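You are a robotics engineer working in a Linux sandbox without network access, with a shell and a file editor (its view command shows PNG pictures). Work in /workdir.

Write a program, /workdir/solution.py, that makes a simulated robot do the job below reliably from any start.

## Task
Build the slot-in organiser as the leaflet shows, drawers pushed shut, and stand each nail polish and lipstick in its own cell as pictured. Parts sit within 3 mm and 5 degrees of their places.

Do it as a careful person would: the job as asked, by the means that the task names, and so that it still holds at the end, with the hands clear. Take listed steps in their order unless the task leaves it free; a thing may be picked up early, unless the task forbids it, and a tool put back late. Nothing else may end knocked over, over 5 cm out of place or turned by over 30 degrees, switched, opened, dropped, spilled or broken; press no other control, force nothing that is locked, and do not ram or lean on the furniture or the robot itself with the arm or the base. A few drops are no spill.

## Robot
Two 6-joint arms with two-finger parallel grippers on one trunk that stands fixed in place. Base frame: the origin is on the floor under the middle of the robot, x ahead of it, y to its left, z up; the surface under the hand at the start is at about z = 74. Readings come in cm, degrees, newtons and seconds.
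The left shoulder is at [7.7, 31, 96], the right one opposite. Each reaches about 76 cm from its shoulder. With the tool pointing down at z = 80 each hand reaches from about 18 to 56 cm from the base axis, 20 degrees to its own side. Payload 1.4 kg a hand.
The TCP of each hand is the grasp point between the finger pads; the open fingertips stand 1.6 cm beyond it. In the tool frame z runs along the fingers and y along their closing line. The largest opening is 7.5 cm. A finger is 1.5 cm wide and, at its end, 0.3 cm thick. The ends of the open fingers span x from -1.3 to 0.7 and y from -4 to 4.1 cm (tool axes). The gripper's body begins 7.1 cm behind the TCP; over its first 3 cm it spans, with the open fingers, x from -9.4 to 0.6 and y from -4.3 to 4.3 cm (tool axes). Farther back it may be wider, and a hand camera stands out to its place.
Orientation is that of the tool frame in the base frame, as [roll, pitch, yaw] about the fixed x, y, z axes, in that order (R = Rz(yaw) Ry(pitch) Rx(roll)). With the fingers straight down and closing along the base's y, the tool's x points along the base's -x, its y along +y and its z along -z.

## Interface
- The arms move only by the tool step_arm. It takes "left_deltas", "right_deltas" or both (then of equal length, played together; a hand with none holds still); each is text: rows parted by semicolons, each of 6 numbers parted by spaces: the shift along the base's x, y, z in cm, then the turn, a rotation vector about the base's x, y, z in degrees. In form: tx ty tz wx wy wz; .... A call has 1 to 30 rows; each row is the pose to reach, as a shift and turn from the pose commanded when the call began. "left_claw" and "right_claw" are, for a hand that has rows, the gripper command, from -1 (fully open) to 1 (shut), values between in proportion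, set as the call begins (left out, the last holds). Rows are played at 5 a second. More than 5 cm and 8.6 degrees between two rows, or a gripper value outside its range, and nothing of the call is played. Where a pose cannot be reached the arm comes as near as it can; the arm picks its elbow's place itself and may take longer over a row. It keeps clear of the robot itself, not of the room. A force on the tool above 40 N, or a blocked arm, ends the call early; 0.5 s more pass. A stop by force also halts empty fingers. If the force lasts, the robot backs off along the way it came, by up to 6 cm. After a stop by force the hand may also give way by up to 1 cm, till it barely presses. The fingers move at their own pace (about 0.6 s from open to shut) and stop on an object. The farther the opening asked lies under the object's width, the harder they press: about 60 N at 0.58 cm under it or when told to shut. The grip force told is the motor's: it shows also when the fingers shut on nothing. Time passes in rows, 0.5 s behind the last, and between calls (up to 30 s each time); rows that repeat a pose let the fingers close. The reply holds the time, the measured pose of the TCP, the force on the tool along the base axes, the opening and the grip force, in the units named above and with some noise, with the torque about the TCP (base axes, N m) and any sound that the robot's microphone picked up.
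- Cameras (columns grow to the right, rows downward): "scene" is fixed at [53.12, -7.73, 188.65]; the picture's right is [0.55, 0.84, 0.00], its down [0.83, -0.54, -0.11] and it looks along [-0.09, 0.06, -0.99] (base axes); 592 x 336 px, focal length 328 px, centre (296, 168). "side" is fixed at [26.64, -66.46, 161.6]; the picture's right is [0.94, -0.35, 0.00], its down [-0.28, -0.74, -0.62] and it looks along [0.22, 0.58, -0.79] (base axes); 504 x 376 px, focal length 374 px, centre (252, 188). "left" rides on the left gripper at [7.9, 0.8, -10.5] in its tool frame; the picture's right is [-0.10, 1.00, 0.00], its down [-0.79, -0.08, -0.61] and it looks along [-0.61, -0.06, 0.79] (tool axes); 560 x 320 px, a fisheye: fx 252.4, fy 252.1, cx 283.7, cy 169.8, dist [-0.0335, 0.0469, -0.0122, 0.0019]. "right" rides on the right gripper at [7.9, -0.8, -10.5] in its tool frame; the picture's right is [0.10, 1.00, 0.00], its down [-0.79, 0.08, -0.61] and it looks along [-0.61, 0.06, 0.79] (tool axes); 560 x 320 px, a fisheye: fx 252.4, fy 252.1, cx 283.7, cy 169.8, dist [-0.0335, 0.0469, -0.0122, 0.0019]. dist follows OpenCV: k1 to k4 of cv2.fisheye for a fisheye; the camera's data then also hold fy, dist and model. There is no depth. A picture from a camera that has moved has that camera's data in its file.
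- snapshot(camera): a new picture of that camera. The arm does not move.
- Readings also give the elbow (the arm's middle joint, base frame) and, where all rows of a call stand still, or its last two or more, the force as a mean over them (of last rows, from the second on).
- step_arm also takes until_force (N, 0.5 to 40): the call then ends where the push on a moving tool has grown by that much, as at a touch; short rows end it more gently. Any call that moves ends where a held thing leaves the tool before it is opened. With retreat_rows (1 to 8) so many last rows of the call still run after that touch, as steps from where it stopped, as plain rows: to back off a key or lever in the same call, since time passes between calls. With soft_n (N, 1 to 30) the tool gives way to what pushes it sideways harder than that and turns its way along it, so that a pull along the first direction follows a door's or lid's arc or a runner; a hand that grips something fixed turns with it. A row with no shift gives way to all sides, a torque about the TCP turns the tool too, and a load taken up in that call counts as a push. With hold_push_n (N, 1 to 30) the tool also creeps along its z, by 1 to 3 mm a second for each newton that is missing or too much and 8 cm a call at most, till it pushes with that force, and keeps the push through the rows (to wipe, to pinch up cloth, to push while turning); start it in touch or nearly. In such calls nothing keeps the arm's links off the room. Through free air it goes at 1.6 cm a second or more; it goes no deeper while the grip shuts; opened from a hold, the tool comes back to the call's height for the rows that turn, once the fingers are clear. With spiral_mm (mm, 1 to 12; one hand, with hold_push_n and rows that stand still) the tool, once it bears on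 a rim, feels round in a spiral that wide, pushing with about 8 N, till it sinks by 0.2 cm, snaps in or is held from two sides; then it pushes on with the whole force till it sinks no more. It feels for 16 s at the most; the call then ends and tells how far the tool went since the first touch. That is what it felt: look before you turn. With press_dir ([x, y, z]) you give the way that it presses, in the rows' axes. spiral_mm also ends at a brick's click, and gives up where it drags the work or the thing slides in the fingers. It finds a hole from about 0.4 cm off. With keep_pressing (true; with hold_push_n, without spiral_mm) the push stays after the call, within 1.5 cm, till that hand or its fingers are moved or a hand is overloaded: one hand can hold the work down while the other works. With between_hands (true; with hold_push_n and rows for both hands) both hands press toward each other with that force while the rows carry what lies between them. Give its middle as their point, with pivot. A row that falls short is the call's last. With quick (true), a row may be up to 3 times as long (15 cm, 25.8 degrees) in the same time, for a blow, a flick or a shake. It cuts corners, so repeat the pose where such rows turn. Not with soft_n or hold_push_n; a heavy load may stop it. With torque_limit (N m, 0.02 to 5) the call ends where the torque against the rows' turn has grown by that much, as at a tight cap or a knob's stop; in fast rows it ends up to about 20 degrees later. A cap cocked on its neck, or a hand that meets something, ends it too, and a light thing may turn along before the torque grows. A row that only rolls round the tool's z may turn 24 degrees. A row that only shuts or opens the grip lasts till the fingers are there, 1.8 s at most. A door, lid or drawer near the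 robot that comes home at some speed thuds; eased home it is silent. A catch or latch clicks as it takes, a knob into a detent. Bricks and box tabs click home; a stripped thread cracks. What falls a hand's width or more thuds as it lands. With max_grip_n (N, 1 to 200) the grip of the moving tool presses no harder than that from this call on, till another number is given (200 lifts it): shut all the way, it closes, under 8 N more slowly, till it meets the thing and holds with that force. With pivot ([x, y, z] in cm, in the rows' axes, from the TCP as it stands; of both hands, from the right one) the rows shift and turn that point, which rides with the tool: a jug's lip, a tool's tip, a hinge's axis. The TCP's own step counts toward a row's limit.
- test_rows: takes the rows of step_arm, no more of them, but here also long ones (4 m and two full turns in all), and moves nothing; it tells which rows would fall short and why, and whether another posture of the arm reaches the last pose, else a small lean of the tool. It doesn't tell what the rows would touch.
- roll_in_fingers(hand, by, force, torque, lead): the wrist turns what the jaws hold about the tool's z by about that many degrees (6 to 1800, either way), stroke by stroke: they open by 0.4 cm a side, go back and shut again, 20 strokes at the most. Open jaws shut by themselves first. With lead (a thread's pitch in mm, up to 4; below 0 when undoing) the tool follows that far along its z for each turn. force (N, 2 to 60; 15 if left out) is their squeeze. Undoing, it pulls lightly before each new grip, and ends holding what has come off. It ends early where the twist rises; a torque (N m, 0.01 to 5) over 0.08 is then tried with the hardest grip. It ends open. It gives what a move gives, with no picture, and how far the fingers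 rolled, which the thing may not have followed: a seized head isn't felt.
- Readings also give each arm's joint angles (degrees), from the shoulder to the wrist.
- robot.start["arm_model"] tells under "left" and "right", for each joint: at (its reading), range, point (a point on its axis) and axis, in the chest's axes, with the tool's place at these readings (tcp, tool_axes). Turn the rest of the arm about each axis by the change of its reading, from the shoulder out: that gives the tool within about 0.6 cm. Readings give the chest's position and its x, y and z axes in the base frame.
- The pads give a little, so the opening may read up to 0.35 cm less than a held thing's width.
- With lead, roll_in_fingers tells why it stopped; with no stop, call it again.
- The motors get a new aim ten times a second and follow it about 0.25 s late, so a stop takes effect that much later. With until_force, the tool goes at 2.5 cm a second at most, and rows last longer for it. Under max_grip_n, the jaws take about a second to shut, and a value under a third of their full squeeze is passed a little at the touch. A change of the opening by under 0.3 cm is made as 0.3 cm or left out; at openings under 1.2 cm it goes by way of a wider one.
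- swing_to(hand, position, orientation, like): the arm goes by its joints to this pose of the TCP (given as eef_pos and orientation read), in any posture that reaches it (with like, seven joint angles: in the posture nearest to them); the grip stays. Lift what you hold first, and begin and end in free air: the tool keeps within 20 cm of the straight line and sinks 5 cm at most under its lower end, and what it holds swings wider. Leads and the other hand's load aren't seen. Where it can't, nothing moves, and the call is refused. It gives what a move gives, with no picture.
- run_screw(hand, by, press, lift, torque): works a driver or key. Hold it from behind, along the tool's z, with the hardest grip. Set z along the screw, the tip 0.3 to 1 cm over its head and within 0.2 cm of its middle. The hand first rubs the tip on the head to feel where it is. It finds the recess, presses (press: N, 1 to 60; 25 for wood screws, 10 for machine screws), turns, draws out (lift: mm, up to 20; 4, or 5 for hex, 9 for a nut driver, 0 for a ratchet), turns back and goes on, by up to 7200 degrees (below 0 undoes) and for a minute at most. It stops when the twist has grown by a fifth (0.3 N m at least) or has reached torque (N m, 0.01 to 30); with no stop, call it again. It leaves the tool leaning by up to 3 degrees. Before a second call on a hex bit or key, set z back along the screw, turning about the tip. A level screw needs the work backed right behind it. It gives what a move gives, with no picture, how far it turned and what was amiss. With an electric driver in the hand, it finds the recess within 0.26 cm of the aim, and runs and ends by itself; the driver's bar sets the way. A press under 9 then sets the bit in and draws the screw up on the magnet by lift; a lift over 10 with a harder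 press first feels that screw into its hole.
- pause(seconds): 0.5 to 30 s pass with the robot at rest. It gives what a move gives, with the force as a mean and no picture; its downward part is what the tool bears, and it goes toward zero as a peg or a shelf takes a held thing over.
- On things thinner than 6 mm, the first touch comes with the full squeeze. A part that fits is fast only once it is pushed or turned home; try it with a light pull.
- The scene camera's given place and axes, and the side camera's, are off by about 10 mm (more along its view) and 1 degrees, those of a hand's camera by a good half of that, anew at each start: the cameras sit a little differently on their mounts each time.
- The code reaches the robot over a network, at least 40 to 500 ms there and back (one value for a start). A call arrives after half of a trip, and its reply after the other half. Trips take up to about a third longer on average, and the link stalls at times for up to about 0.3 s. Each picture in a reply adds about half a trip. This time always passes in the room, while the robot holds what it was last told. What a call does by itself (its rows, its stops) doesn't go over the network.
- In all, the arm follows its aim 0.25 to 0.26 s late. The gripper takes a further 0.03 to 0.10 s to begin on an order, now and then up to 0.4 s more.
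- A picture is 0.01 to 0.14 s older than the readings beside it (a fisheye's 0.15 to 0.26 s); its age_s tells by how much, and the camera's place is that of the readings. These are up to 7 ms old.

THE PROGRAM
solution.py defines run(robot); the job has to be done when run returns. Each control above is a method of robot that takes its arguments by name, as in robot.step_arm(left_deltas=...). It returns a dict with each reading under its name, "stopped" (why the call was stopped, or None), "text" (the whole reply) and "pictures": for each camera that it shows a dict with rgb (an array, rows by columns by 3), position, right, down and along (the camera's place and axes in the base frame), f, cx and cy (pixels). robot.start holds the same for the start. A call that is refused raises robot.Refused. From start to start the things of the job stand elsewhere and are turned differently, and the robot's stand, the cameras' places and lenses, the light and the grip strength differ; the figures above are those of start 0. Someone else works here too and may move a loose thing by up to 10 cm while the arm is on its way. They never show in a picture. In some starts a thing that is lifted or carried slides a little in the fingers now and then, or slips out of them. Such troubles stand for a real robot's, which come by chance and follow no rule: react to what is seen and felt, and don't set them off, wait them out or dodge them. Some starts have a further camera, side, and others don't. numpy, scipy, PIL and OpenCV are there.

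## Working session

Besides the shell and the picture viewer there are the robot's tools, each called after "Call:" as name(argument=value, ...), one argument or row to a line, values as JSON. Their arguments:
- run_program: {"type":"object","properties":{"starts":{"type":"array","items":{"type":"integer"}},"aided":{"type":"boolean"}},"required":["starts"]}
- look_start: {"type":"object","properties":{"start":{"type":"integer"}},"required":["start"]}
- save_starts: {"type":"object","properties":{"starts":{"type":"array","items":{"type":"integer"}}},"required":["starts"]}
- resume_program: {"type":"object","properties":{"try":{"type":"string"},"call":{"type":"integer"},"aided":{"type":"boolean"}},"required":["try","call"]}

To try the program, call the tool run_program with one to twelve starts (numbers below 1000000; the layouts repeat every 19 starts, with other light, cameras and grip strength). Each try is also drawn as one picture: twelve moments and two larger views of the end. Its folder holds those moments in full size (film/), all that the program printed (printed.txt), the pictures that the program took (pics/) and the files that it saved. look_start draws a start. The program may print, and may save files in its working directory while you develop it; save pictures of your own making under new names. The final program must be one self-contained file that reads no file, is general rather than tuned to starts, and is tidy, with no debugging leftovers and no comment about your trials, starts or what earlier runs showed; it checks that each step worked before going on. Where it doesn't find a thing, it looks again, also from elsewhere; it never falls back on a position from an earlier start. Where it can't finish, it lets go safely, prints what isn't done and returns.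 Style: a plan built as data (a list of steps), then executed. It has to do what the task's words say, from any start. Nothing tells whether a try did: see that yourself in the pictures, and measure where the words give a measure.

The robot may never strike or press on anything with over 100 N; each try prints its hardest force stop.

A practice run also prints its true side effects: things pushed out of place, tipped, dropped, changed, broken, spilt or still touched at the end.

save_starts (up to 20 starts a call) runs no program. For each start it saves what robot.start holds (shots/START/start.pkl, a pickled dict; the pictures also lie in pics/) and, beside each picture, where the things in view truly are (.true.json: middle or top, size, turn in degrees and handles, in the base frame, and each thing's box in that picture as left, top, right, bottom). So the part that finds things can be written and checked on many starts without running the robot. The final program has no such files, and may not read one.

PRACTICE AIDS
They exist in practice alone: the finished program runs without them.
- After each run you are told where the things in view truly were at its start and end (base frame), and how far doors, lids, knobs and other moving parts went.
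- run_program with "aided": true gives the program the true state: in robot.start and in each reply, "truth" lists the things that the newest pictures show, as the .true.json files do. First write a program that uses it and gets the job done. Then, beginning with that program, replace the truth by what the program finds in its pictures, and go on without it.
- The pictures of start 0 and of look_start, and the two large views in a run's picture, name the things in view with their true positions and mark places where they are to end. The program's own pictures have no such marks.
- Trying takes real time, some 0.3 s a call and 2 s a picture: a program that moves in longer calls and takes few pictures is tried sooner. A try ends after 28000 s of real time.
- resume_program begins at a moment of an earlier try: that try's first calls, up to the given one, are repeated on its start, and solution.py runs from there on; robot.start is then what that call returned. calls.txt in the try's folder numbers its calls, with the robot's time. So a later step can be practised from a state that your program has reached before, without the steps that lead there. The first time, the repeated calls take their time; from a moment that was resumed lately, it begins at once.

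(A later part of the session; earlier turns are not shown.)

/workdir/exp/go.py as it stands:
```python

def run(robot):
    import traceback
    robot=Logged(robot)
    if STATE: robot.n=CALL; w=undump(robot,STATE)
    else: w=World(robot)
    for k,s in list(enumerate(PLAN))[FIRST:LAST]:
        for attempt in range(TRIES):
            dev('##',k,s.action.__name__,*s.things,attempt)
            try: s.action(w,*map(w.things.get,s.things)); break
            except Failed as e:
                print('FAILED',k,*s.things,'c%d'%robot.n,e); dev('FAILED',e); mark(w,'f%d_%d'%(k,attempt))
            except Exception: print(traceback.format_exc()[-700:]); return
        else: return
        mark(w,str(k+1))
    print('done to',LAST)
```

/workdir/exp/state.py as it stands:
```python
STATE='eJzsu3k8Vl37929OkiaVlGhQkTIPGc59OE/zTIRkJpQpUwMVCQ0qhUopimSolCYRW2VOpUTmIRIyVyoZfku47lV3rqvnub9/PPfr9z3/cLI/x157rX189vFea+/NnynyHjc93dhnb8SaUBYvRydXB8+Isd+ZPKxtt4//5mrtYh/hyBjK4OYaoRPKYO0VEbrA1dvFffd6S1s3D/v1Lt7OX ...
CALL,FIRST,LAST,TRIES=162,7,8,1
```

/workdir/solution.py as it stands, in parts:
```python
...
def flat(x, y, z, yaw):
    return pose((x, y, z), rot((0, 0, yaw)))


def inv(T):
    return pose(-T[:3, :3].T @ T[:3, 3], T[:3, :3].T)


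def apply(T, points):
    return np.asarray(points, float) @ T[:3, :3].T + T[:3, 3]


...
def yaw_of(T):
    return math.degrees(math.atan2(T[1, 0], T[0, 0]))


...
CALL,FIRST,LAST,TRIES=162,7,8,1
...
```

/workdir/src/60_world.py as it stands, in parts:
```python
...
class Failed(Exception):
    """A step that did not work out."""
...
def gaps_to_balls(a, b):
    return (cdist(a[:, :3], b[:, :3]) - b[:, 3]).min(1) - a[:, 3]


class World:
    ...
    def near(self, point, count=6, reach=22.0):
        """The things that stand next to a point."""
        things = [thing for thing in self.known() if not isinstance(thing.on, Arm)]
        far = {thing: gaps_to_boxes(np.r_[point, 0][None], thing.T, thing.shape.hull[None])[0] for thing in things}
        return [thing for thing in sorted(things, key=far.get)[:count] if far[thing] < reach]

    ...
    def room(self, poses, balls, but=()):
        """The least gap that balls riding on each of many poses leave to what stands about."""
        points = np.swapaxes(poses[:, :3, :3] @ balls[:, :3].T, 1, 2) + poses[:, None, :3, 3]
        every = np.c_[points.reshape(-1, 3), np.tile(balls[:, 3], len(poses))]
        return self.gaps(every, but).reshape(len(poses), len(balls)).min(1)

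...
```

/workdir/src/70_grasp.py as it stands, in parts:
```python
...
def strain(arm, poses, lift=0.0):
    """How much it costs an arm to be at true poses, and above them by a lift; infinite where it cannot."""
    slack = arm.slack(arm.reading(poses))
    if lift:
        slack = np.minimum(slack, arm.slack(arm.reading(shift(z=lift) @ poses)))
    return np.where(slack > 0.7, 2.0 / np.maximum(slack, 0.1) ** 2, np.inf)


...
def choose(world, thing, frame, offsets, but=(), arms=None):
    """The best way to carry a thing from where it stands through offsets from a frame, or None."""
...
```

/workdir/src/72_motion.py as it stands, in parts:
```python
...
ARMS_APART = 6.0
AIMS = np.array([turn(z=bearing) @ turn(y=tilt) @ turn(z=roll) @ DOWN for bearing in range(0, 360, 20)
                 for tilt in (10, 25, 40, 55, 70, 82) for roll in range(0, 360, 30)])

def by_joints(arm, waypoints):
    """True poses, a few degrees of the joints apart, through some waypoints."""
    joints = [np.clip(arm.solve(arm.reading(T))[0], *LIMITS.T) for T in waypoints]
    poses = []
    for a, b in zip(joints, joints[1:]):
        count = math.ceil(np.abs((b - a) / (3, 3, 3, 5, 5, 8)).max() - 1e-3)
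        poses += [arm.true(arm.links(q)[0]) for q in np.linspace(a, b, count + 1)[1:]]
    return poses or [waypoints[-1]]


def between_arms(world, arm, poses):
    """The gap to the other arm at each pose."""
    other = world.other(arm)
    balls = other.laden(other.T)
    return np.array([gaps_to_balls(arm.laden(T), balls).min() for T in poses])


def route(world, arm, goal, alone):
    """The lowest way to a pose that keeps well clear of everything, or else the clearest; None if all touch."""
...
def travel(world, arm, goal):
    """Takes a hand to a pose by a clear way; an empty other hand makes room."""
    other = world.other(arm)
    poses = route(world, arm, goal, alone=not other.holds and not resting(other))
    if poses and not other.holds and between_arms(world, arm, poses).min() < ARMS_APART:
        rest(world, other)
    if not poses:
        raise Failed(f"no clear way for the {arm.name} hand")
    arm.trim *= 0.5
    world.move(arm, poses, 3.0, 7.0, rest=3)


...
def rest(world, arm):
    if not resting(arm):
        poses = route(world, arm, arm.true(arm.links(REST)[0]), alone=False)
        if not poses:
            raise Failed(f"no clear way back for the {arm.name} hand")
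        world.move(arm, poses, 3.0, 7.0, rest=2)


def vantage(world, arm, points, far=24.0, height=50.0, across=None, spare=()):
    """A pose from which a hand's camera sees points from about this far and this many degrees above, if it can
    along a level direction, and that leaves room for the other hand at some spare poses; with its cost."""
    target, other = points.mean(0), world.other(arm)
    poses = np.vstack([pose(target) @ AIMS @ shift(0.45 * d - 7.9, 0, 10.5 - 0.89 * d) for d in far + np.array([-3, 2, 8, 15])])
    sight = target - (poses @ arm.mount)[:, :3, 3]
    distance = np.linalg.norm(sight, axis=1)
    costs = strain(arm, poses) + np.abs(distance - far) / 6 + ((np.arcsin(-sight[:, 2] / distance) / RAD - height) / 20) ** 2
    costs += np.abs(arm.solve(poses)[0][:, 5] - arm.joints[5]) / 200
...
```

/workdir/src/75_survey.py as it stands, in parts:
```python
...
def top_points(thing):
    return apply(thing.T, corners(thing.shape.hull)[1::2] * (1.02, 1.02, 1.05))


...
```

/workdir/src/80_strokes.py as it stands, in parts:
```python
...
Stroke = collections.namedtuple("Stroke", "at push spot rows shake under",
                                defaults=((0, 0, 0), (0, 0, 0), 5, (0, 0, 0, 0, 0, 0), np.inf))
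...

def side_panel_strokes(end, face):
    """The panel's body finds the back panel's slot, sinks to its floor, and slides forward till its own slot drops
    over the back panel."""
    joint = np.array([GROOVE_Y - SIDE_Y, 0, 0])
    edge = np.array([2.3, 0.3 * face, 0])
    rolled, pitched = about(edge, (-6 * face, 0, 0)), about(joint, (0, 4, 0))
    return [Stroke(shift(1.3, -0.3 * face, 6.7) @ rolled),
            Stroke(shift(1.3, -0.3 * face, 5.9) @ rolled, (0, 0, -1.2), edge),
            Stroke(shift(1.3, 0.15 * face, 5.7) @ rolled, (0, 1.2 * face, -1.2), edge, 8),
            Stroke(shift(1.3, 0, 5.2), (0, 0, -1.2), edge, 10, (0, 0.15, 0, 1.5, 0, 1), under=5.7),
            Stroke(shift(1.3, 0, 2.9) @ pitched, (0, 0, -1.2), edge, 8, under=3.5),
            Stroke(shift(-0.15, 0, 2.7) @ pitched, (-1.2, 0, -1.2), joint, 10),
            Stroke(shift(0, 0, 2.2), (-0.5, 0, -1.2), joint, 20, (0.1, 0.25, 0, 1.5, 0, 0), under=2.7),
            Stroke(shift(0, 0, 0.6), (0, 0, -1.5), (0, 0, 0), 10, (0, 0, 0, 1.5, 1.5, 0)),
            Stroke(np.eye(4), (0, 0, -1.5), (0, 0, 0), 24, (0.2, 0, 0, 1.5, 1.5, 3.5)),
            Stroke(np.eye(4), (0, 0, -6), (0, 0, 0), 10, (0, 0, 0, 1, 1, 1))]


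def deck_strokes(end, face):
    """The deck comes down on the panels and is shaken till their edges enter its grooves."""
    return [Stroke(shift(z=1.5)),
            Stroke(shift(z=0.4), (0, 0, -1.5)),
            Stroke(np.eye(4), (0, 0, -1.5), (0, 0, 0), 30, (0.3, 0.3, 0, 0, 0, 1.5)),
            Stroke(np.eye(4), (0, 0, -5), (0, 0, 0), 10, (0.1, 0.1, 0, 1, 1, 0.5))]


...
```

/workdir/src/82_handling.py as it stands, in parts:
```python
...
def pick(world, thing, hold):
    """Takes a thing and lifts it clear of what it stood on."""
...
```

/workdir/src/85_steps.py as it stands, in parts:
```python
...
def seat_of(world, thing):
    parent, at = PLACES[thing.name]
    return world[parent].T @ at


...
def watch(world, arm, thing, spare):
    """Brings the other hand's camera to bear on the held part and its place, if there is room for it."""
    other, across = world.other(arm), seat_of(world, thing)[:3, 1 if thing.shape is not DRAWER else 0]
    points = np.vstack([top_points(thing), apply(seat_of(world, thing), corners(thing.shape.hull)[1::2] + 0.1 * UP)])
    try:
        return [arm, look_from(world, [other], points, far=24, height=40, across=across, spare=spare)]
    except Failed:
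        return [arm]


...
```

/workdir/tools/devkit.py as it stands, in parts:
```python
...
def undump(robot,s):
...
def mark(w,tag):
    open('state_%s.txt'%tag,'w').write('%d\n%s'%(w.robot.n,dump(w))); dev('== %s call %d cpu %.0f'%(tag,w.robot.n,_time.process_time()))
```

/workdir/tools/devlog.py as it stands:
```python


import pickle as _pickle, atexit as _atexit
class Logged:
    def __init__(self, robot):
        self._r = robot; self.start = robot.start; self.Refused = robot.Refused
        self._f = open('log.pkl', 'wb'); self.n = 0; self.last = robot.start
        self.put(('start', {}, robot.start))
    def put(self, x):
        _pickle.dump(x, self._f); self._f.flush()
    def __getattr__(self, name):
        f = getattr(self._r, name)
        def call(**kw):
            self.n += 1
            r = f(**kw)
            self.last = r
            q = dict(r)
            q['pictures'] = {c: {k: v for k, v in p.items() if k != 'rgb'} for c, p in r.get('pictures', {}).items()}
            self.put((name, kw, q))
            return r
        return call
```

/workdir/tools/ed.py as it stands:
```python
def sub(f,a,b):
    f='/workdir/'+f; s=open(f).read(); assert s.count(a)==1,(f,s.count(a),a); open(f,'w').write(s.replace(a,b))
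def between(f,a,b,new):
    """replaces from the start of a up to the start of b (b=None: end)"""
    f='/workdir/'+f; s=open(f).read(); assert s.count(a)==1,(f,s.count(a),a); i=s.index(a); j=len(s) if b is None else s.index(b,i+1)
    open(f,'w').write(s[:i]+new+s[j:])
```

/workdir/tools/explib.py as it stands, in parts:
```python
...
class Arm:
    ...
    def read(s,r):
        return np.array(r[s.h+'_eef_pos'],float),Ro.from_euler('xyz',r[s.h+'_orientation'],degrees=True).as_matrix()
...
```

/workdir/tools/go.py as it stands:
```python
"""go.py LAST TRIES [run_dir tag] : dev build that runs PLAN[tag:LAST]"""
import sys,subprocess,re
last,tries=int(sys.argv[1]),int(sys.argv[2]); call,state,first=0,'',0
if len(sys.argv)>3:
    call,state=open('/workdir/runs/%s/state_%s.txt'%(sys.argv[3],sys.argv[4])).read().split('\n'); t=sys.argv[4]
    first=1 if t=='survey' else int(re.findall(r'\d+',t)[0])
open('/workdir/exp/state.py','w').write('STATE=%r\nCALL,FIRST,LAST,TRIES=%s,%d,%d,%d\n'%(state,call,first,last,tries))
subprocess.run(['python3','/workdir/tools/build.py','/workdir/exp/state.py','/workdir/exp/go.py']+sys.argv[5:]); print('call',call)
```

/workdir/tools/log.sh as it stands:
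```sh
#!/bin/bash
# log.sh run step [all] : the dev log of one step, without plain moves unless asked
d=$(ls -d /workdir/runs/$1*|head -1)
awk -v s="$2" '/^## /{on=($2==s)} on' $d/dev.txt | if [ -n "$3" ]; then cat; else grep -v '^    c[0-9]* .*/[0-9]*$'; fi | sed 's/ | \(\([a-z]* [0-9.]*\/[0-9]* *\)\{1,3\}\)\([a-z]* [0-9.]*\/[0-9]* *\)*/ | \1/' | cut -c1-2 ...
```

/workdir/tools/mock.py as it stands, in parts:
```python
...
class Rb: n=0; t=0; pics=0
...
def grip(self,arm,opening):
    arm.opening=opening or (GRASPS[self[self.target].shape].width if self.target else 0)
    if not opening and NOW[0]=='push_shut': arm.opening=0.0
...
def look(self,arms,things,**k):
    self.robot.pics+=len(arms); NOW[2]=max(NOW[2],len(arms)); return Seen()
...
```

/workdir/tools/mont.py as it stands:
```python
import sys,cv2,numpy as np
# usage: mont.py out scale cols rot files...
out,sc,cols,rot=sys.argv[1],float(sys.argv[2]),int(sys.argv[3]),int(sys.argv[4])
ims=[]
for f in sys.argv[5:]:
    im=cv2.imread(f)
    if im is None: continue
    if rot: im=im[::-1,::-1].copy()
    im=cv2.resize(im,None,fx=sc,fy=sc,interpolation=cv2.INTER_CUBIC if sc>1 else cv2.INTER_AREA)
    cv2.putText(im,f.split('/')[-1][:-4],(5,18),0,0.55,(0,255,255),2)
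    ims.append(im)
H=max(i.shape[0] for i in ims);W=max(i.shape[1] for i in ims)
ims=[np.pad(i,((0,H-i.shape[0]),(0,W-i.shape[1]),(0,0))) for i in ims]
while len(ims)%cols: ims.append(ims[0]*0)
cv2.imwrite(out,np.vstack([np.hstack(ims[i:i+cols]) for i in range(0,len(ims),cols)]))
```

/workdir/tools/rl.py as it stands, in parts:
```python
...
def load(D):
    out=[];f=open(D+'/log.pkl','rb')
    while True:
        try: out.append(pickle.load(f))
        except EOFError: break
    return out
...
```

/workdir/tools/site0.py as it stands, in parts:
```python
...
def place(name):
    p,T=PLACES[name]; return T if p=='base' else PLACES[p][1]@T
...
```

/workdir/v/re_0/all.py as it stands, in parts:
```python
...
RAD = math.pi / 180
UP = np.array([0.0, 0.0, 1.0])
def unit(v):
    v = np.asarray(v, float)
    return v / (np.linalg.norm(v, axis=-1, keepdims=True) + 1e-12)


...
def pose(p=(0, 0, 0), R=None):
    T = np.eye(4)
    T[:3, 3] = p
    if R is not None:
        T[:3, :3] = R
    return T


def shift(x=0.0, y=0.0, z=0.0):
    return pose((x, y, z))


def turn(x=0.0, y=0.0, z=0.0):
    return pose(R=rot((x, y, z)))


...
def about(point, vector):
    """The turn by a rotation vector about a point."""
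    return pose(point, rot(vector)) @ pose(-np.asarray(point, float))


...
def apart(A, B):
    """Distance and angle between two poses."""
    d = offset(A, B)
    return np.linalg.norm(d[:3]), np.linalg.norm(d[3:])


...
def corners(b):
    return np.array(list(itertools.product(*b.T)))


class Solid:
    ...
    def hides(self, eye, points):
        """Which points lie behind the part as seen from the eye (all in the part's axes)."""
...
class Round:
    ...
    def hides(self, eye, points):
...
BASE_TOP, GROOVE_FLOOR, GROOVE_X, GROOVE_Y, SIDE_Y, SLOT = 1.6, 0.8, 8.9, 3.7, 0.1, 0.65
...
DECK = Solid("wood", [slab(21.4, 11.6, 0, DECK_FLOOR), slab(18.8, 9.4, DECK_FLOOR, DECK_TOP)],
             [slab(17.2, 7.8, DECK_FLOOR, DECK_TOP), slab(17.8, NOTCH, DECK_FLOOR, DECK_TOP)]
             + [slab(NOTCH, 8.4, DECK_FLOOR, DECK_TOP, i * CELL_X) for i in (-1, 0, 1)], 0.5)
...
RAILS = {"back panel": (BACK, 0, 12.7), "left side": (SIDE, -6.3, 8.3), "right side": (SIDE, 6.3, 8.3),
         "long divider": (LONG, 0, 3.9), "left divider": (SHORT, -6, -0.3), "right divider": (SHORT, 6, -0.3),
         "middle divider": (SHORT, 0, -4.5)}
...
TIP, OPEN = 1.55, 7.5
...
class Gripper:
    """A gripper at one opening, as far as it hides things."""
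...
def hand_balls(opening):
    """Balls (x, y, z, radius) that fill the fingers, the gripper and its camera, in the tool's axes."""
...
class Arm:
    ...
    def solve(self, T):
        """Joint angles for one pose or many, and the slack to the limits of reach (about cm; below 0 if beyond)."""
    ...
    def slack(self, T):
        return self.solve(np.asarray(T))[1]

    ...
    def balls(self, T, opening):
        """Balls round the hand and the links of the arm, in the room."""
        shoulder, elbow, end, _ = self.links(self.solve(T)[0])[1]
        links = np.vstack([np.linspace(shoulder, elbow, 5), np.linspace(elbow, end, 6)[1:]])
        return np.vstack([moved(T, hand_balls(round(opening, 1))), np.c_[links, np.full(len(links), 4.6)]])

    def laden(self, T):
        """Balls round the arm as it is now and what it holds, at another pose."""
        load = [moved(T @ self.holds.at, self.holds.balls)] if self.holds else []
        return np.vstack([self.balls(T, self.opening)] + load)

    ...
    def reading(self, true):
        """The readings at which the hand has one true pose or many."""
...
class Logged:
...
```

View /workdir/runs/017_start0/film.png

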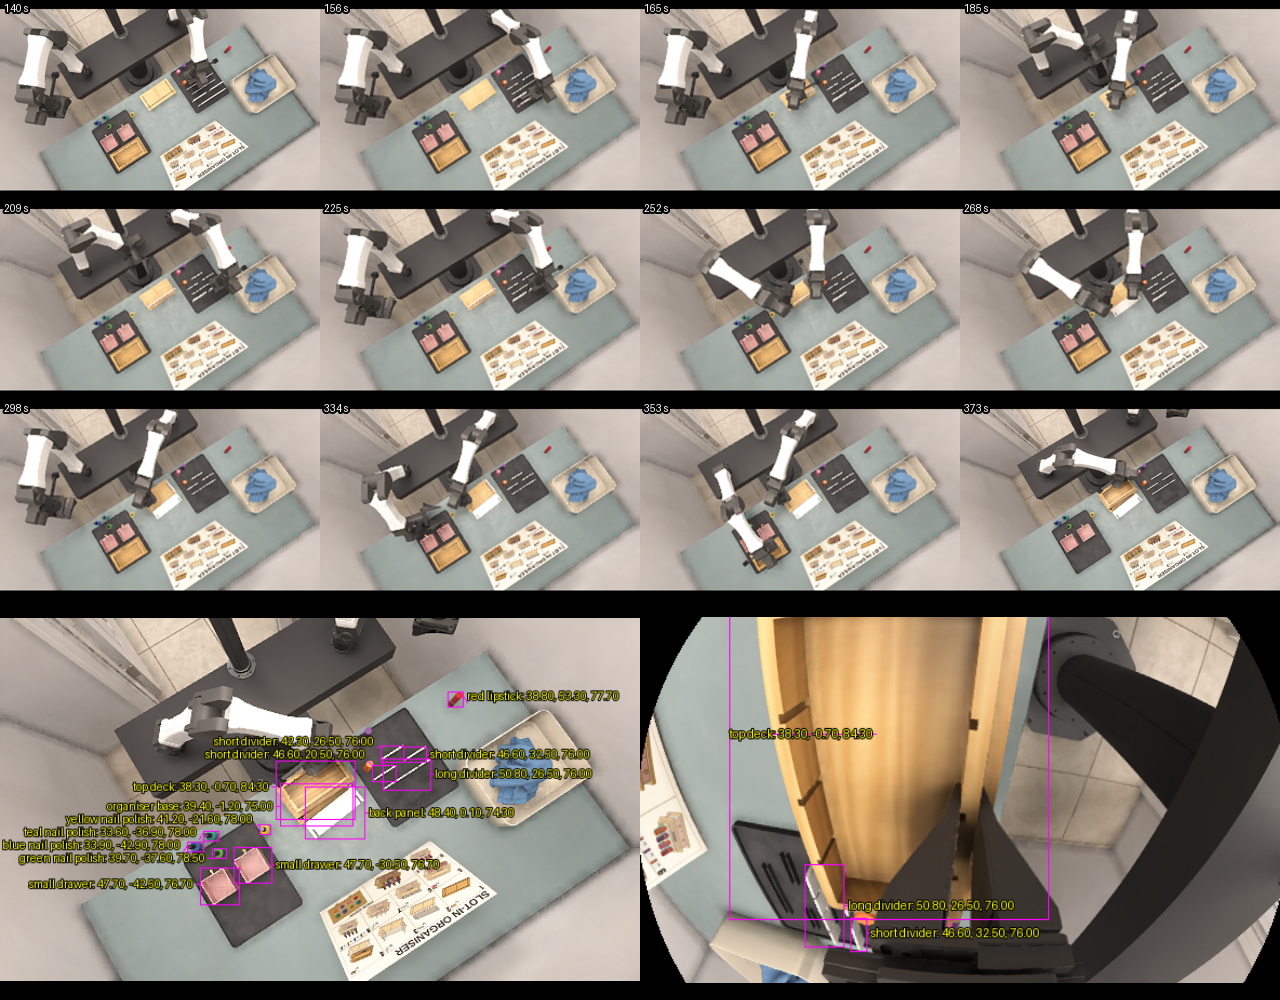

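```bash
cd /workdir && python3 - <<'E'
import sys; sys.path.insert(0,'/workdir/tools')
from core import *
L=load('/workdir/runs/017_start0')
for n,(name,kw,r) in enumerate(L):
    t=r.get('truth',[]); t=t['things'] if isinstance(t,dict) else t
    print(n+162,name,[(x['name'][:12],x['centre'],x.get('tilt')) for x in t if x['name'][:4] in('back','side','orga')])
E
grep -A12 'c15[0-9] t3' runs/016_start0/dev.txt | tail -8 | cut -c1-150
```

```text
162 start [('organiser ba', [39.4, -1.2, 75.0], 0), ('back panel', [48.4, 0.1, 74.3], 90), ('side panel', [39.5, 8.0, 78.2], 8), ('side panel', [38.9, -9.9, 78.3], 8)]
163 step_arm [('organiser ba', [39.4, -1.2, 75.0], 0), ('back panel', [48.4, 0.1, 74.3], 90), ('side panel', [39.5, 8.0, 78.2], 8), ('side panel', [38.9, -9.9, 78.3], 8)]
164 step_arm [('organiser ba', [39.4, -1.2, 75.0], 0), ('back panel', [48.4, 0.1, 74.3], 90), ('side panel', [39.5, 8.0, 78.2], 8), ('side panel', [38.9, -9.9, 78.3], 8)]
165 snapshot [('organiser ba', [39.4, -1.2, 75.0], 0), ('back panel', [48.4, 0.1, 74.3], 90), ('side panel', [39.5, 8.0, 78.2], 8), ('side panel', [38.9, -9.9, 78.3], 8)]
166 step_arm [('organiser ba', [39.4, -1.2, 75.0], 0), ('back panel', [48.4, 0.1, 74.3], 90), ('side panel', [39.5, 8.0, 78.2], 8), ('side panel', [38.9, -9.9, 78.3], 8)]
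167 step_arm [('organiser ba', [39.4, -1.2, 75.0], 0), ('back panel', [48.4, 0.1, 74.3], 90), ('side panel', [39.5, 8.0, 78.2], 8), ('side panel', [38.9, -9.9, 78.3], 8)]
168 snapshot [('organiser ba', [39.4, -1.2, 75.0], 0), ('back panel', [48.4, 0.1, 74.3], 90), ('side panel', [39.5, 8.0, 78.2], 8), ('side panel', [38.9, -9.9, 78.3], 8)]
169 step_arm [('organiser ba', [39.4, -1.2, 75.0], 0), ('back panel', [48.4, 0.1, 74.3], 90), ('side panel', [39.5, 8.0, 78.2], 8), ('side panel', [38.9, -9.9, 78.3], 8)]
170 step_arm [('organiser ba', [39.4, -1.2, 75.0], 0), ('back panel', [48.4, 0.1, 74.3], 90), ('side panel', [39.5, 8.0, 78.2], 8), ('side panel', [38.9, -9.9, 78.3], 8)]
171 step_arm [('organiser ba', [39.4, -1.2, 75.0], 0), ('back panel', [48.4, 0.1, 74.3], 90), ('side panel', [39.5, 8.0, 78.2], 8), ('side panel', [38.9, -9.9, 78.3], 8)]
172 step_arm [('organiser ba', [39.4, -1.2, 75.0], 0), ('back panel', [48.4, 0.1, 74.3], 90), ('side panel', [39.5, 8.0, 78.2], 8), ('side panel', [38.9, -9.9, 78.3], 8)]
173 step_arm [('organiser ba', [39.4, -1.2, 75.0], 0), ('back panel', [48.4, 0.1, 74.3], 90), ('side panel', [39.5, 8.0, 78.2], 8), ('side panel', [38.9, -9.9, 78.3], 8)]
174 snapshot [('organiser ba', [39.4, -1.2, 75.0], 0), ('back panel', [48.4, 0.1, 74.3], 90), ('side panel', [39.5, 8.0, 78.2], 8), ('side panel', [38.9, -9.9, 78.3], 8)]
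    c157 t335 l n11 at[34.2 -10.6 81.0] off[-0.39 0.13 -0.25 0.6 0.3 -0.5] F[-2 2 6] w0.49/60
   stroke spot [-0.41 0.17 -0.27] want [0.00 0.00 0.00] rot [0.6 0.3 -0.5] want [0.0 0.0 0.0]
  L159 0.4s l[-0.04 -0.08 -0.21 0.1 -0.3 0.2] r[0.01 0.05 0.03 0.1 0.0 0.0] | rigsid 0.75/49 bas 0.83/269 bacpan 0.93/70 lefsid 0.73/66 rac 0.90/40 or
     truth rigsid err[-0.53 0.19 -0.06] yaw 1.6/1 tilt 0.4/0 bas err[-0.67 0.18 -0.03] yaw -88.8/-89 tilt 0.3/0
    c160 t336 l n3 at[34.4 -10.6 81.2] off[0.08 -0.00 0.18 -0.2 -0.3 0.0] F[3 -4 1] w0.49/60
    c161 t338 l n2 at[34.3 -10.6 81.2] off[-0.01 -0.05 0.17 -0.1 -0.4 -0.1] F[0 -1 0] w1.79/0
    c162 t340 l n10 at[33.5 -10.7 84.8] off[0.05 -0.06 -0.29 0.1 -0.1 0.2] F[-0 -1 -1] w1.79/0
== 7 call 162 cpu 12
```

```bash
cd /workdir && ls runs/017_start0/pics | head -30 | tr '\n' ' '; tools/log.sh 016 5 all | grep -v truth | sed -n '12,40p' | cut -c1-130; python3 - <<'E'
import cv2,numpy as np,glob
fs=sorted(glob.glob('/workdir/runs/017_start0/film/*'))[3:9]
ims=[cv2.imread(f) for f in fs]; print(ims[0].shape)
h,w=ims[0].shape[:2]
ims=[cv2.resize(i[int(h*.3):int(h*.72),int(w*.38):int(w*.68)],(480,380),interpolation=cv2.INTER_CUBIC) for i in ims]
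cv2.imwrite('/workdir/v/a.png',np.vstack([np.hstack(ims[:3]),np.hstack(ims[3:])]))
E
```

```text
204_right.json 204_right.png 208_right.json 208_right.png 214_right.json 214_right.png     c112 t231 l n23 at[37.4 9.0 88.6] off[0.02 -0.05 -0.02 -0.1 -0.1 0.1] F[-0 -0 -0] w0.49/60
    c113 t236 r n20 at[35.0 -6.2 96.8] off[-0.05 -0.03 -0.11 0.1 -0.2 0.1] F[-1 0 -0] w7.41/0
  L115 0.7s l[-0.27 1.28 -0.61 0.7 -1.2 -0.2] r[0.34 0.41 -0.18 1.0 -2.9 -3.1] | lefsid 0.93/66 bas 0.91/257 bacpan 0.92/185 grip[
    c116 t239 l n9 at[36.4 7.7 87.9] off[-0.01 -0.03 -0.05 -0.1 0.4 0.1] F[0 0 -1] w0.49/60
  L118 0.5s l[-0.03 0.07 -0.02 0.1 -0.0 -0.1] r[0.03 0.01 0.03 0.1 -0.1 -0.1] | lefsid 0.91/67 bas 0.93/252 bacpan 0.92/179 grip[0
    c119 t242 l n6 at[36.3 7.7 87.2] off[-0.14 0.01 -0.02 -0.0 0.3 0.2] F[-1 1 1] w0.49/60
   stroke spot [1.13 -0.27 5.86] want [1.30 -0.30 5.90] rot [-6.0 0.3 0.2] want [-6.0 0.0 0.0]
    c120 t244 l n9 at[36.4 8.3 87.0] off[0.04 0.17 0.03 0.3 -0.1 0.2] F[0 -2 2] w0.49/60
   stroke spot [1.36 0.36 5.74] want [1.30 0.15 5.70] rot [-5.7 -0.1 0.2] want [-6.0 0.0 0.0]
    c121 t247 l n11 at[36.1 7.4 86.2] off[-0.24 0.07 -0.22 0.2 0.5 0.1] F[-0 0 -0] w0.49/59
   stroke spot [1.01 0.12 4.94] want [1.30 0.00 5.20] rot [0.2 0.4 0.2] want [0.0 0.0 0.0]
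    c122 t249 l n9 at[36.6 7.5 84.5] off[-0.22 0.19 -0.11 0.6 0.4 -0.2] F[-2 2 -0] w0.49/60
   stroke spot [1.05 0.25 2.85] want [1.30 0.00 2.99] rot [0.6 4.4 -0.2] want [0.0 4.0 0.0]
    c123 t252 l n11 at[35.2 7.3 84.2] off[-0.22 0.05 -0.20 -0.2 0.7 0.2] F[2 -1 0] w0.49/60
   stroke spot [-0.46 0.06 2.43] want [-0.15 0.00 2.70] rot [-0.2 4.7 0.2] want [0.0 4.0 0.0]
    c124 t257 l n21 at[34.8 7.4 83.2] off[-0.29 0.15 -0.31 0.3 0.8 0.0] F[-2 2 0] w0.49/60
   stroke spot [-0.38 0.21 1.80] want [0.00 0.00 2.20] rot [0.4 0.8 0.1] want [0.0 0.0 0.0]
    c125 t259 l n11 at[34.9 7.3 81.5] off[-0.14 0.10 -0.34 0.1 0.3 0.1] F[-1 0 -0] w0.49/60
   stroke spot [-0.17 0.13 0.25] want [0.00 0.00 0.60] rot [0.2 0.3 0.2] want [0.0 0.0 0.0]
    c126 t265 l n25 at[35.0 7.4 81.1] off[-0.03 0.16 -0.16 0.2 0.2 -0.4] F[-3 0 0] w0.49/61
   stroke spot [-0.05 0.17 -0.17] want [0.00 0.00 0.00] rot [0.3 0.2 -0.4] want [0.0 0.0 0.0]
    c127 t268 l n11 at[34.8 7.3 81.0] off[-0.23 0.11 -0.23 0.2 0.2 -0.5] F[-0 0 5] w0.49/60
   stroke spot [-0.25 0.13 -0.24] want [0.00 0.00 0.00] rot [0.3 0.2 -0.5] want [0.0 0.0 0.0]
  L129 0.5s l[-0.01 -0.09 -0.24 0.1 -0.1 0.1] r[-0.01 0.04 0.01 0.1 -0.1 -0.1] | lefsid 0.82/42 bas 0.95/313 bacpan 0.88/171 grip[
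    c130 t270 l n3 at[34.9 7.2 81.1] off[-0.00 -0.06 0.07 -0.1 -0.1 -0.1] F[0 0 1] w0.49/60
    c131 t271 l n2 at[34.8 7.3 81.1] off[-0.06 0.02 0.04 0.2 -0.2 -0.3] F[-1 0 0] w1.79/0
    c132 t274 l n10 at[34.9 7.3 84.9] off[0.04 0.01 -0.15 0.4 0.1 -0.2] F[0 0 -0] w1.79/0
== 6 call 132 cpu 9
(400, 640, 3)
```

View /workdir/v/a.png

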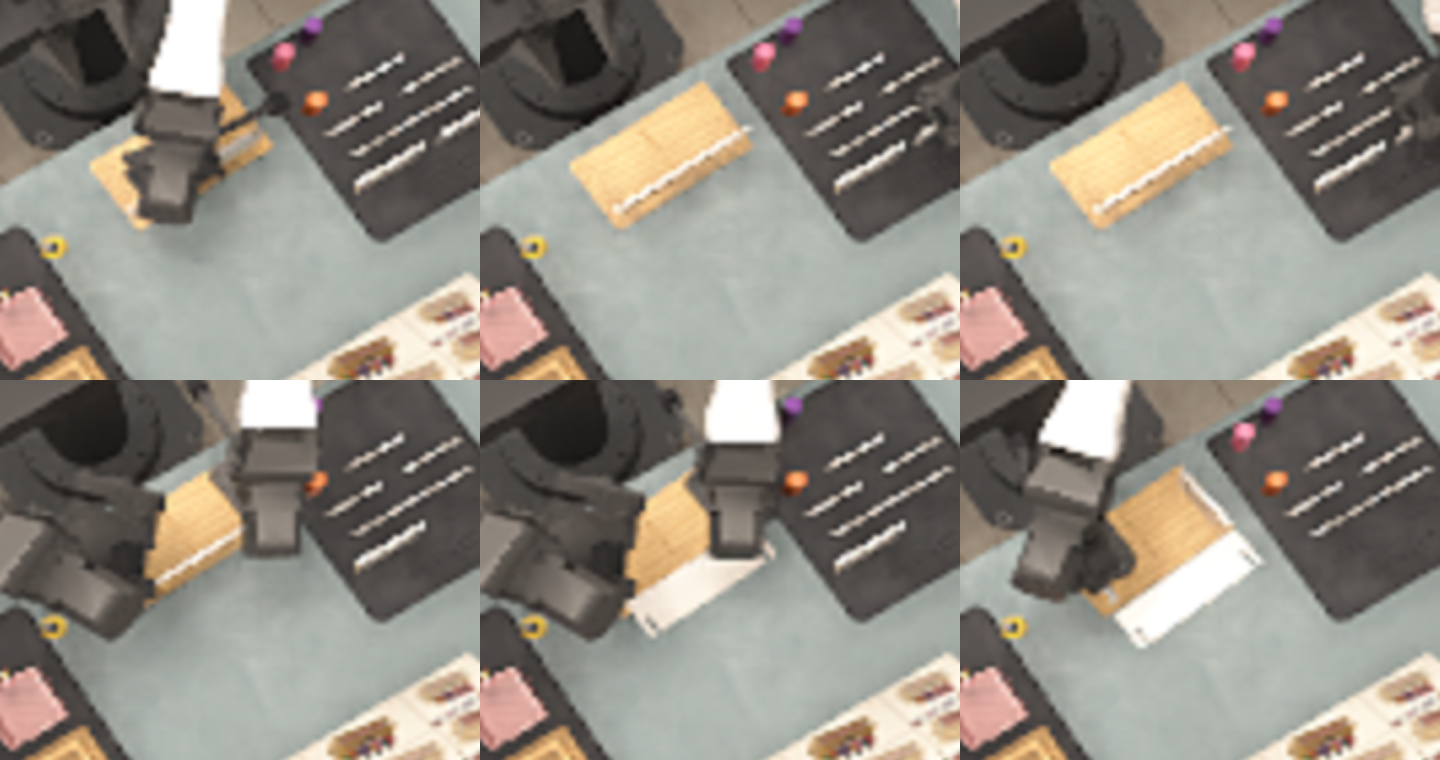

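```bash
cd /workdir && cat > tools/tr.py <<'E'
"""tr.py run from to key... : truth relative to the base, call by call"""
import sys,glob; sys.path.insert(0,'/workdir/tools')
from core import *
D=glob.glob('/workdir/runs/'+sys.argv[1]+'*')[0]; L=load(D); n0=int(open(D+'/solution.py').read().split('CALL,FIRST,LAST,TRIES=')[1].split(',')[0]); last=None
for n,(name,kw,r) in enumerate(L,n0):
    if not int(sys.argv[2])<=n<=int(sys.argv[3]): continue
    t=r.get('truth',[]); t=t['things'] if isinstance(t,dict) else t
    b=[x for x in t if 'base' in x['name']]
    if b: B=flat(*b[0]['centre'][:2],74,b[0]['yaw'])
    s='base(%.1f %.1f %.0f t%s) '%(*b[0]['centre'][:2],b[0]['yaw'],b[0]['tilt']) if b else ''
    for x in t:
        if any(k in x['name'] for k in sys.argv[4:]) and 'B' in dir():
            p=apply(inv(B),x['centre'])
            if np.hypot(*p[:2])<17: s+=' %s(%.1f %.1f %.1f y%.0f t%s)'%(x['name'][:5],*p,(x['yaw']-yaw_of(B)+45)%90-45,x['tilt'])
    if s!=last: print(n,name[:4],s)
    last=s
E
python3 tools/tr.py 016 80 162 back side; cat runs/016_start0/calls.txt | sed -n '84,100p' | tr '\n' ';'; echo;  cat runs/017_start0/calls.txt | sed -n '84,100p' | tr '\n' ';'
```

```text
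80 step base(38.7 -0.9 -88 t0)  back (0.1 4.3 6.5 y0 t7)
85 step base(38.7 -0.9 -88 t0)  back (0.2 3.4 5.8 y0 t7)
88 step base(38.7 -0.9 -88 t0)  back (0.1 3.5 6.0 y0 t7)
91 step base(38.7 -0.9 -88 t0)  back (0.2 3.7 5.3 y0 t7)
92 step base(38.5 -0.9 -87 t0)  back (0.1 3.4 4.6 y0 t7)
93 step base(38.4 -0.9 -87 t0)  back (-0.2 3.7 4.5 y0 t4)
94 step base(38.4 -0.9 -87 t0)  back (-0.2 3.7 4.3 y0 t3)
95 step base(38.5 -0.8 -87 t0)  back (-0.0 3.7 3.8 y0 t1)
100 step base(38.5 -0.8 -87 t0)  back (0.1 3.6 3.8 y0 t2)
101 step base(38.5 -0.8 -87 t0)  back (-0.0 3.7 3.8 y0 t0)
112 step base(38.5 -0.8 -87 t0)  back (-0.0 3.7 3.8 y0 t0) side (-10.0 2.5 11.3 y0 t7)
116 step base(38.5 -0.8 -87 t0)  back (-0.0 3.7 3.8 y0 t0) side (-8.8 1.4 10.5 y0 t6)
119 step base(38.5 -0.8 -87 t0)  back (-0.0 3.7 3.8 y0 t0) side (-8.8 1.3 9.8 y0 t6)
120 step base(38.5 -0.8 -87 t0)  back (-0.0 3.7 3.8 y0 t0) side (-9.2 1.4 9.6 y0 t6)
121 step base(38.5 -0.8 -87 t0)  back (-0.0 3.7 3.8 y0 t0) side (-8.9 1.2 8.9 y0 t1)
122 step base(38.5 -0.8 -87 t0)  back (0.1 3.7 3.8 y0 t0) side (-8.8 1.4 7.0 y0 t4)
123 step base(38.5 -0.8 -87 t0)  back (0.1 3.4 3.8 y0 t6) side (-8.8 0.1 6.6 y0 t4)
124 step base(38.4 -0.8 -87 t0)  back (-0.0 3.5 3.8 y0 t3) side (-8.8 -0.0 5.8 y0 t1)
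125 step base(38.4 -0.8 -87 t0)  back (-0.0 3.7 3.8 y0 t0) side (-8.9 0.1 4.2 y0 t0)
126 step base(38.2 -0.8 -88 t0)  back (0.0 3.7 3.8 y0 t0) side (-8.8 0.1 3.8 y0 t1)
127 step base(38.2 -0.9 -88 t0)  back (-0.1 3.7 3.8 y0 t0) side (-8.9 0.1 3.8 y0 t0)
142 step base(38.2 -0.9 -88 t0)  back (-0.1 3.7 3.8 y0 t0) side (-8.9 0.1 3.8 y0 t0) side (8.1 2.2 11.1 y1 t6)
146 step base(38.2 -0.9 -88 t0)  back (-0.1 3.7 3.8 y0 t0) side (-8.9 0.1 3.8 y0 t0) side (8.8 1.6 10.7 y0 t6)
149 step base(38.2 -0.9 -88 t0)  back (-0.1 3.7 3.8 y0 t0) side (-8.9 0.1 3.8 y0 t0) side (8.5 1.1 9.1 y0 t6)
150 step base(38.2 -0.9 -88 t0)  back (-0.1 3.7 3.9 y0 t1) side (-9.0 0.1 3.8 y0 t0) side (8.5 0.9 9.2 y0 t6)
151 step base(38.2 -0.9 -88 t0)  back (-0.1 3.7 3.8 y0 t0) side (-8.9 0.1 3.8 y0 t0) side (8.8 0.9 8.6 y0 t1)
152 step base(38.2 -0.9 -88 t0)  back (-0.1 3.8 3.8 y0 t1) side (-8.9 0.1 3.8 y0 t0) side (8.8 1.2 7.0 y0 t4)
153 step base(38.2 -0.8 -88 t0)  back (0.0 3.6 3.8 y0 t1) side (-8.9 0.1 3.8 y0 t0) side (8.9 0.2 6.4 y0 t5)
154 step base(38.1 -0.9 -89 t0)  back (-0.1 3.6 3.8 y0 t1) side (-9.0 0.1 3.8 y1 t0) side (8.8 0.1 5.6 y1 t1)
155 step base(38.1 -0.9 -89 t0)  back (-0.1 3.7 3.8 y0 t0) side (-8.9 0.1 3.8 y0 t0) side (8.8 0.1 3.9 y1 t1)
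156 step base(38.0 -0.8 -90 t0)  back (-0.1 3.8 3.8 y0 t0) side (-8.9 0.1 3.8 y1 t0) side (8.9 0.3 3.8 y1 t1)
157 step base(38.0 -0.8 -89 t0)  back (-0.0 3.7 3.8 y0 t0) side (-8.9 0.1 3.8 y0 t0) side (8.9 0.0 3.8 y0 t0)
84 178.6 s snapshot;85 180.8 s step_arm;86 180.9 s snapshot;87 180.9 s snapshot;88 182.9 s step_arm;89 182.9 s snapshot;90 183.0 s snapshot;91 185.4 s step_arm;92 187.7 s step_arm;93 189.7 s step_arm;94 191.7 s step_arm;95 194.9 s step_arm;96 197.6 s step_arm;97 197.7 s snapshot;98 197.8 s snapshot;99 199.5 s step_arm;100 200.7 s step_arm;
84 178.5 s snapshot;85 180.7 s step_arm;86 180.8 s snapshot;87 180.8 s snapshot;88 182.8 s step_arm;89 182.8 s snapshot;90 182.9 s snapshot;91 185.3 s step_arm;92 187.6 s step_arm;93 189.6 s step_arm;94 191.6 s step_arm;95 194.8 s step_arm;96 197.5 s step_arm;97 197.6 s snapshot;98 197.7 s snapshot;99 199.4 s step_arm;100 200.6 s step_arm;
```

```bash
cd /workdir && cat > /tmp/q.py <<'E'
import sys; sys.argv=['x']
exec(open('/workdir/tools/mock.py').read())
w=undump(Rb(),open('/workdir/runs/017_start0/state_f7_0.txt').read().split('\n')[1]); w.target='deck'
d=w['deck']; arm=w.right; seat=seat_of(w,d)
points = np.vstack([top_points(d), apply(seat, corners(d.shape.hull)[1::2] + 0.1 * UP)])
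c,T=vantage(w,w.left,points,far=24,height=40,across=seat[:3,1],spare=[seat@inv(d.at)])
print(c,T, w.left.solve(T)[0], between_arms(w,w.left,[T]), arm.T, w.left.joints)
r=route(w,w.left,T,False); print(r and len(r))
tucked=by_joints(w.left,[w.left.T,T]); print(between_arms(w,w.left,tucked))
E
python3 /tmp/q.py
```

```text
3.5333890185895807 [[  0.3    0.17   0.94  17.49]
 [  0.5   -0.87  -0.     4.32]
 [  0.81   0.47  -0.34 101.08]
 [  0.     0.     0.     1.  ]] [101.03  16.37 114.73  76.63 157.27 -30.31] [9.11] [[ 0.03 -1.    0.   33.08]
 [-1.   -0.03 -0.01 -0.59]
 [ 0.01  0.   -1.   85.75]
 [ 0.    0.    0.    1.  ]] [-40. -15. 105.  80.  90.  -0.]
None
[26.26 26.15 26.05 25.95 25.85 25.75 25.22 24.17 23.11 22.02 20.78 19.52 18.24 16.94 15.64 14.32 13.01 11.69 10.39  9.11  7.86  6.65  5.5   4.44  3.5   2.7   2.08  1.68  1.54  1.65  1.31
  0.57  0.2   0.28  0.8   1.68  2.38  2.8   3.45  4.34  4.97  4.9   4.94  5.3   5.96  6.82  7.88  9.11]
```

```bash
cd /workdir && python3 - <<'E'
import sys; sys.path.insert(0,'tools')
from ed import *
between('src/72_motion.py','def vantage(',None,'''def vantages(world, arm, points, far=24.0, height=50.0, across=None, spare=()):
    """Poses, with their costs, from which a hand's camera sees points from about this far and this many degrees
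    above, if it can along a level direction, and that leave room for the other hand at some spare poses."""
    target, other, hand = points.mean(0), world.other(arm), hand_balls(OPEN)
    poses = np.vstack([pose(target) @ AIMS @ shift(0.45 * d - 7.9, 0, 10.5 - 0.89 * d)
                       for d in far + np.array([-3, 2, 8, 15])])
    sight, joints = target - (poses @ arm.mount)[:, :3, 3], arm.solve(poses)[0]
    distance = np.linalg.norm(sight, axis=1)
    costs = strain(arm, poses) + np.abs(distance - far) / 6 + np.abs(joints[:, 5] - arm.joints[5]) / 200
    costs += ((np.arcsin(-sight[:, 2] / distance) / RAD - height) / 20) ** 2 + np.maximum(joints[:, 0] - 45, 0) / 10
    if across is not None:
        costs += 2.5 * (1 - np.abs(unit(sight[:, :2]) @ unit(across[:2])))
    screens = [(thing.shape, thing.T) for thing in world.near(target, 10)]
    order, busy, found = np.argsort(costs)[:np.isfinite(costs).sum()], np.zeros((0, 4)), []
    if other.holds or len(spare):
        screens.append((Gripper(other.opening), other.T))
        busy = np.vstack([other.laden(T) for T in [other.T, *spare]])
        for ball in hand[hand[:, 3] > 2]:
            spots = np.c_[poses[order, :3, :3] @ ball[:3] + poses[order, :3, 3], np.full(len(order), ball[3])]
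            order = order[gaps_to_balls(spots, busy) > ARMS_APART + 0.5]
    for k in order[:400][world.room(poses[order[:400]], hand) > 3]:
        if len(found) < 60 and not (len(busy) and gaps_to_balls(arm.balls(poses[k], OPEN), busy).min() < ARMS_APART + 0.5):
            eye = (poses[k] @ arm.mount)[:3, 3]
            hidden = np.any([shape.hides(apply(inv(T), eye), apply(inv(T), points)) for shape, T in screens], 0)
            found.append((costs[k] + 5 * np.mean(hidden), arm, poses[k]))
    return found


def look_from(world, arms, points, **wishes):
    """Takes the hand that does it best to a place from which it sees points."""
    places, tried = [place for arm in arms for place in vantages(world, arm, points, **wishes)], []
    for _, arm, T in sorted(places, key=lambda place: place[0]):
        if len(tried) < 6 and all(apart(T, U)[0] > 6 for U in tried):
            tried.append(T)
            try:
                travel(world, arm, T)
            except NoWay:
                continue
            if not arm.holds:
                world.grip(arm, OPEN)
            return arm
    raise NoWay("there is no place to look from")
''')
sub('src/72_motion.py','raise Failed(f"no clear way for the','raise NoWay(f"no clear way for the')
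sub('src/72_motion.py','raise Failed(f"no clear way back','raise NoWay(f"no clear way back')
sub('src/72_motion.py','def by_joints(','''class NoWay(Failed):
    """A move that was not begun, for want of a clear way."""


def by_joints(''')
between('src/85_steps.py','    other, across = world.other(arm)','    points = np.vstack([top_points','''    other, across = world.other(arm), seat_of(world, thing)[:3, 1] if thing.name in RAILS else None
''')
sub('src/85_steps.py','''spare=spare)]
    except Failed:''','''spare=spare)]
    except NoWay:''')
between('src/80_strokes.py','def side_panel_strokes','def deck_strokes','''def side_panel_strokes(end, face):
    """The panel's body finds the back panel's slot, sinks to its floor, and slides forward till its own slot drops
    over the back panel."""
    joint = np.array([GROOVE_Y - SIDE_Y, 0, 0])
    edge = np.array([2.6, 0.3 * face, 0])
    rolled, pitched = about(edge, (-6 * face, 0, 0)), about(joint, (0, 8, 0))
    return [Stroke(shift(1.0, -0.3 * face, 6.7) @ rolled),
            Stroke(shift(1.0, -0.3 * face, 6.0) @ rolled, (0, 0, -1.0), edge),
            Stroke(shift(1.0, 0.15 * face, 5.8) @ rolled, (0, 1.2 * face, -1.0), edge, 8),
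            Stroke(shift(1.0, 0, 5.3), (0, 0, -1.0), edge, 10, (0, 0.15, 0, 1.5, 0, 1), under=5.7),
            Stroke(shift(0.9, 0, 2.9) @ pitched, (0, 0, -0.8), joint, 8, under=3.4),
            Stroke(shift(-0.35, 0, 2.8) @ pitched, (-0.8, 0, -0.8), joint, 14),
            Stroke(shift(0, 0, 2.3), (0, 0, -1.0), joint, 14, (0.1, 0.15, 0, 1.5, 0, 0), under=2.7),
            Stroke(shift(0, 0, 0.7), (0, 0, -1.2), (0, 0, 0), 10, (0, 0, 0, 1, 1, 0), under=1.3),
            Stroke(np.eye(4), (0, 0, -1.2), (0, 0, 0), 24, (0.15, 0, 0, 1, 1, 2.5)),
            Stroke(np.eye(4), (0, 0, -5), (0, 0, 0), 8, (0, 0, 0, 0.7, 0.7, 0.5))]


''')
open('exp/u1.py','w').write('''
def run(robot):
    robot=Logged(robot); robot.n=CALL; w=undump(robot,STATE); d=w['deck']; R,L=w.right,w.left
    pick(w,d,choose(w,d,d.T,[np.eye(4)],arms=[R]))
    C=[pose(p)@turn(x=r)@turn(z=y)@inv(d.at) for p in [(40,-16,104),(36,-16,108),(42,-20,100)] for r in (50,60,70) for y in (0,180,90,-90,45,-45)]
    s=[min(R.slack(R.reading(T)),3) for T in C]; T=C[int(np.argmax(s))]; print(max(s),int(np.argmax(s)))
    travel(w,R,T)
    pts=apply(d.T,corners(DECK.hull)[::2]*(1,1,0)-(0,0,.1))
    for h,a in ((-10,d.T[:3,2]),(15,None)):
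        look_from(w,[L],pts,far=24,height=h,across=a); w.look([L],[d]); 
    mark(w,'x')
''')
E
python3 tools/go.py 8 1 014_start0 2 exp/u1.py;  python3 tools/mock.py st/0/s.txt
```

```text
2362 lines
call 13
0 calls 286 pics 163 t 923 cpu 27 1:site(38,0|-90) pull 6.0 | 3:l:redlip l:rac <HAND -0.5@drag>
```

Call:
resume_program(
  try="014_start0",
  call=13,
  aided=true,
)

```text
start 0: the program ran to its end; ended at 58 s after 13 calls; force stops 0; side effects: org deck is still touched; picture: runs/018_start0/film.png
truly, at the start (base frame, cm): organiser base middle [51.7, -5.2, 75.0], turned 14.0 degrees; back panel middle [63.7, 26.5, 77.5], turned -90.0 degrees; side panel middle [59.3, 32.8, 77.5], turned -90.0 degrees; side panel middle [59.3, 20.2, 77.5], turned -90.0 degrees; small drawer middle [47.7, -30.5, 76.7], turned -90.0 degrees; small drawer middle [47.7, -42.5, 76.7], turned -90.0 degrees; top deck middle [60.5, -36.5, 76.2], turned -90.0 degrees; long divider middle [54.9, 26.5, 76.0], turned -90.0 degrees; short divider middle [50.7, 32.5, 76.0], turned -90.0 degrees; short divider middle [50.7, 20.5, 76.0], turned -90.0 degrees; short divider middle [46.5, 26.5, 76.0], turned -90.0 degrees; teal nail polish middle [33.6, -36.9, 78.0], turned 130.0 degrees; yellow nail polish middle [41.2, -21.6, 78.0], turned -24.0 degrees; blue nail polish middle [33.9, -42.9, 78.0], turned -93.0 degrees; green nail polish middle [39.7, -37.6, 78.5], turned -81.0 degrees; red lipstick middle [55.0, 12.0, 77.7], turned 39.0 degrees
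truly, at the end (base frame, cm): organiser base middle [51.7, -5.2, 75.0], turned 14.0 degrees; back panel middle [63.7, 26.5, 77.5], turned -90.0 degrees; side panel middle [59.3, 32.8, 77.5], turned -90.0 degrees; side panel middle [59.3, 20.2, 77.5], turned -90.0 degrees; small drawer middle [47.7, -30.5, 76.7], turned -90.0 degrees; small drawer middle [47.7, -42.5, 76.7], turned -90.0 degrees; top deck middle [40.7, -17.5, 105.7], turned -88.0 degrees; long divider middle [54.9, 26.5, 76.0], turned -90.0 degrees; short divider middle [50.7, 32.5, 76.0], turned -90.0 degrees; short divider middle [50.7, 20.5, 76.0], turned -90.0 degrees; short divider middle [46.5, 26.5, 76.0], turned -90.0 degrees; teal nail polish middle [33.6, -36.9, 78.0], turned 130.0 degrees; yellow nail polish middle [41.2, -21.6, 78.0], turned -24.0 degrees; blue nail polish middle [33.9, -42.9, 78.0], turned -93.0 degrees; green nail polish middle [39.7, -37.6, 78.5], turned -81.0 degrees; red lipstick middle [55.0, 12.0, 77.7], turned 39.0 degrees
0.9709709747935051 3
```

```bash
cd /workdir && ls runs/018_start0/pics; grep -A1 "  L" runs/018_start0/dev.txt | tail -6; python3 tools/mont.py v/a.png 1.6 2 1 runs/018_start0/pics/*_left.png
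```

```text
019_right.json
019_right.png
021_right.json
021_right.png
025_right.json
025_right.png
033_left.json
033_left.png
036_left.json
036_left.png
--
  L24 0.0s l[0.62 -0.42 -0.35 -0.5 1.5 -1.0] | dec 0.93/85  grip[-0.14 0.03 0.35 0.9 -0.1 0.0]
     truth dec err[-0.82 0.12 -0.16] yaw -89.9/-88 tilt 49.9/50
--
  L26 0.0s l[0.29 -0.36 -0.93 1.0 0.9 -0.9] | dec 0.66/122  grip[0.28 0.02 0.27 0.7 -4.9 0.2]
     truth dec err[-0.81 0.01 -0.41] yaw -89.8/-88 tilt 45.1/50
```

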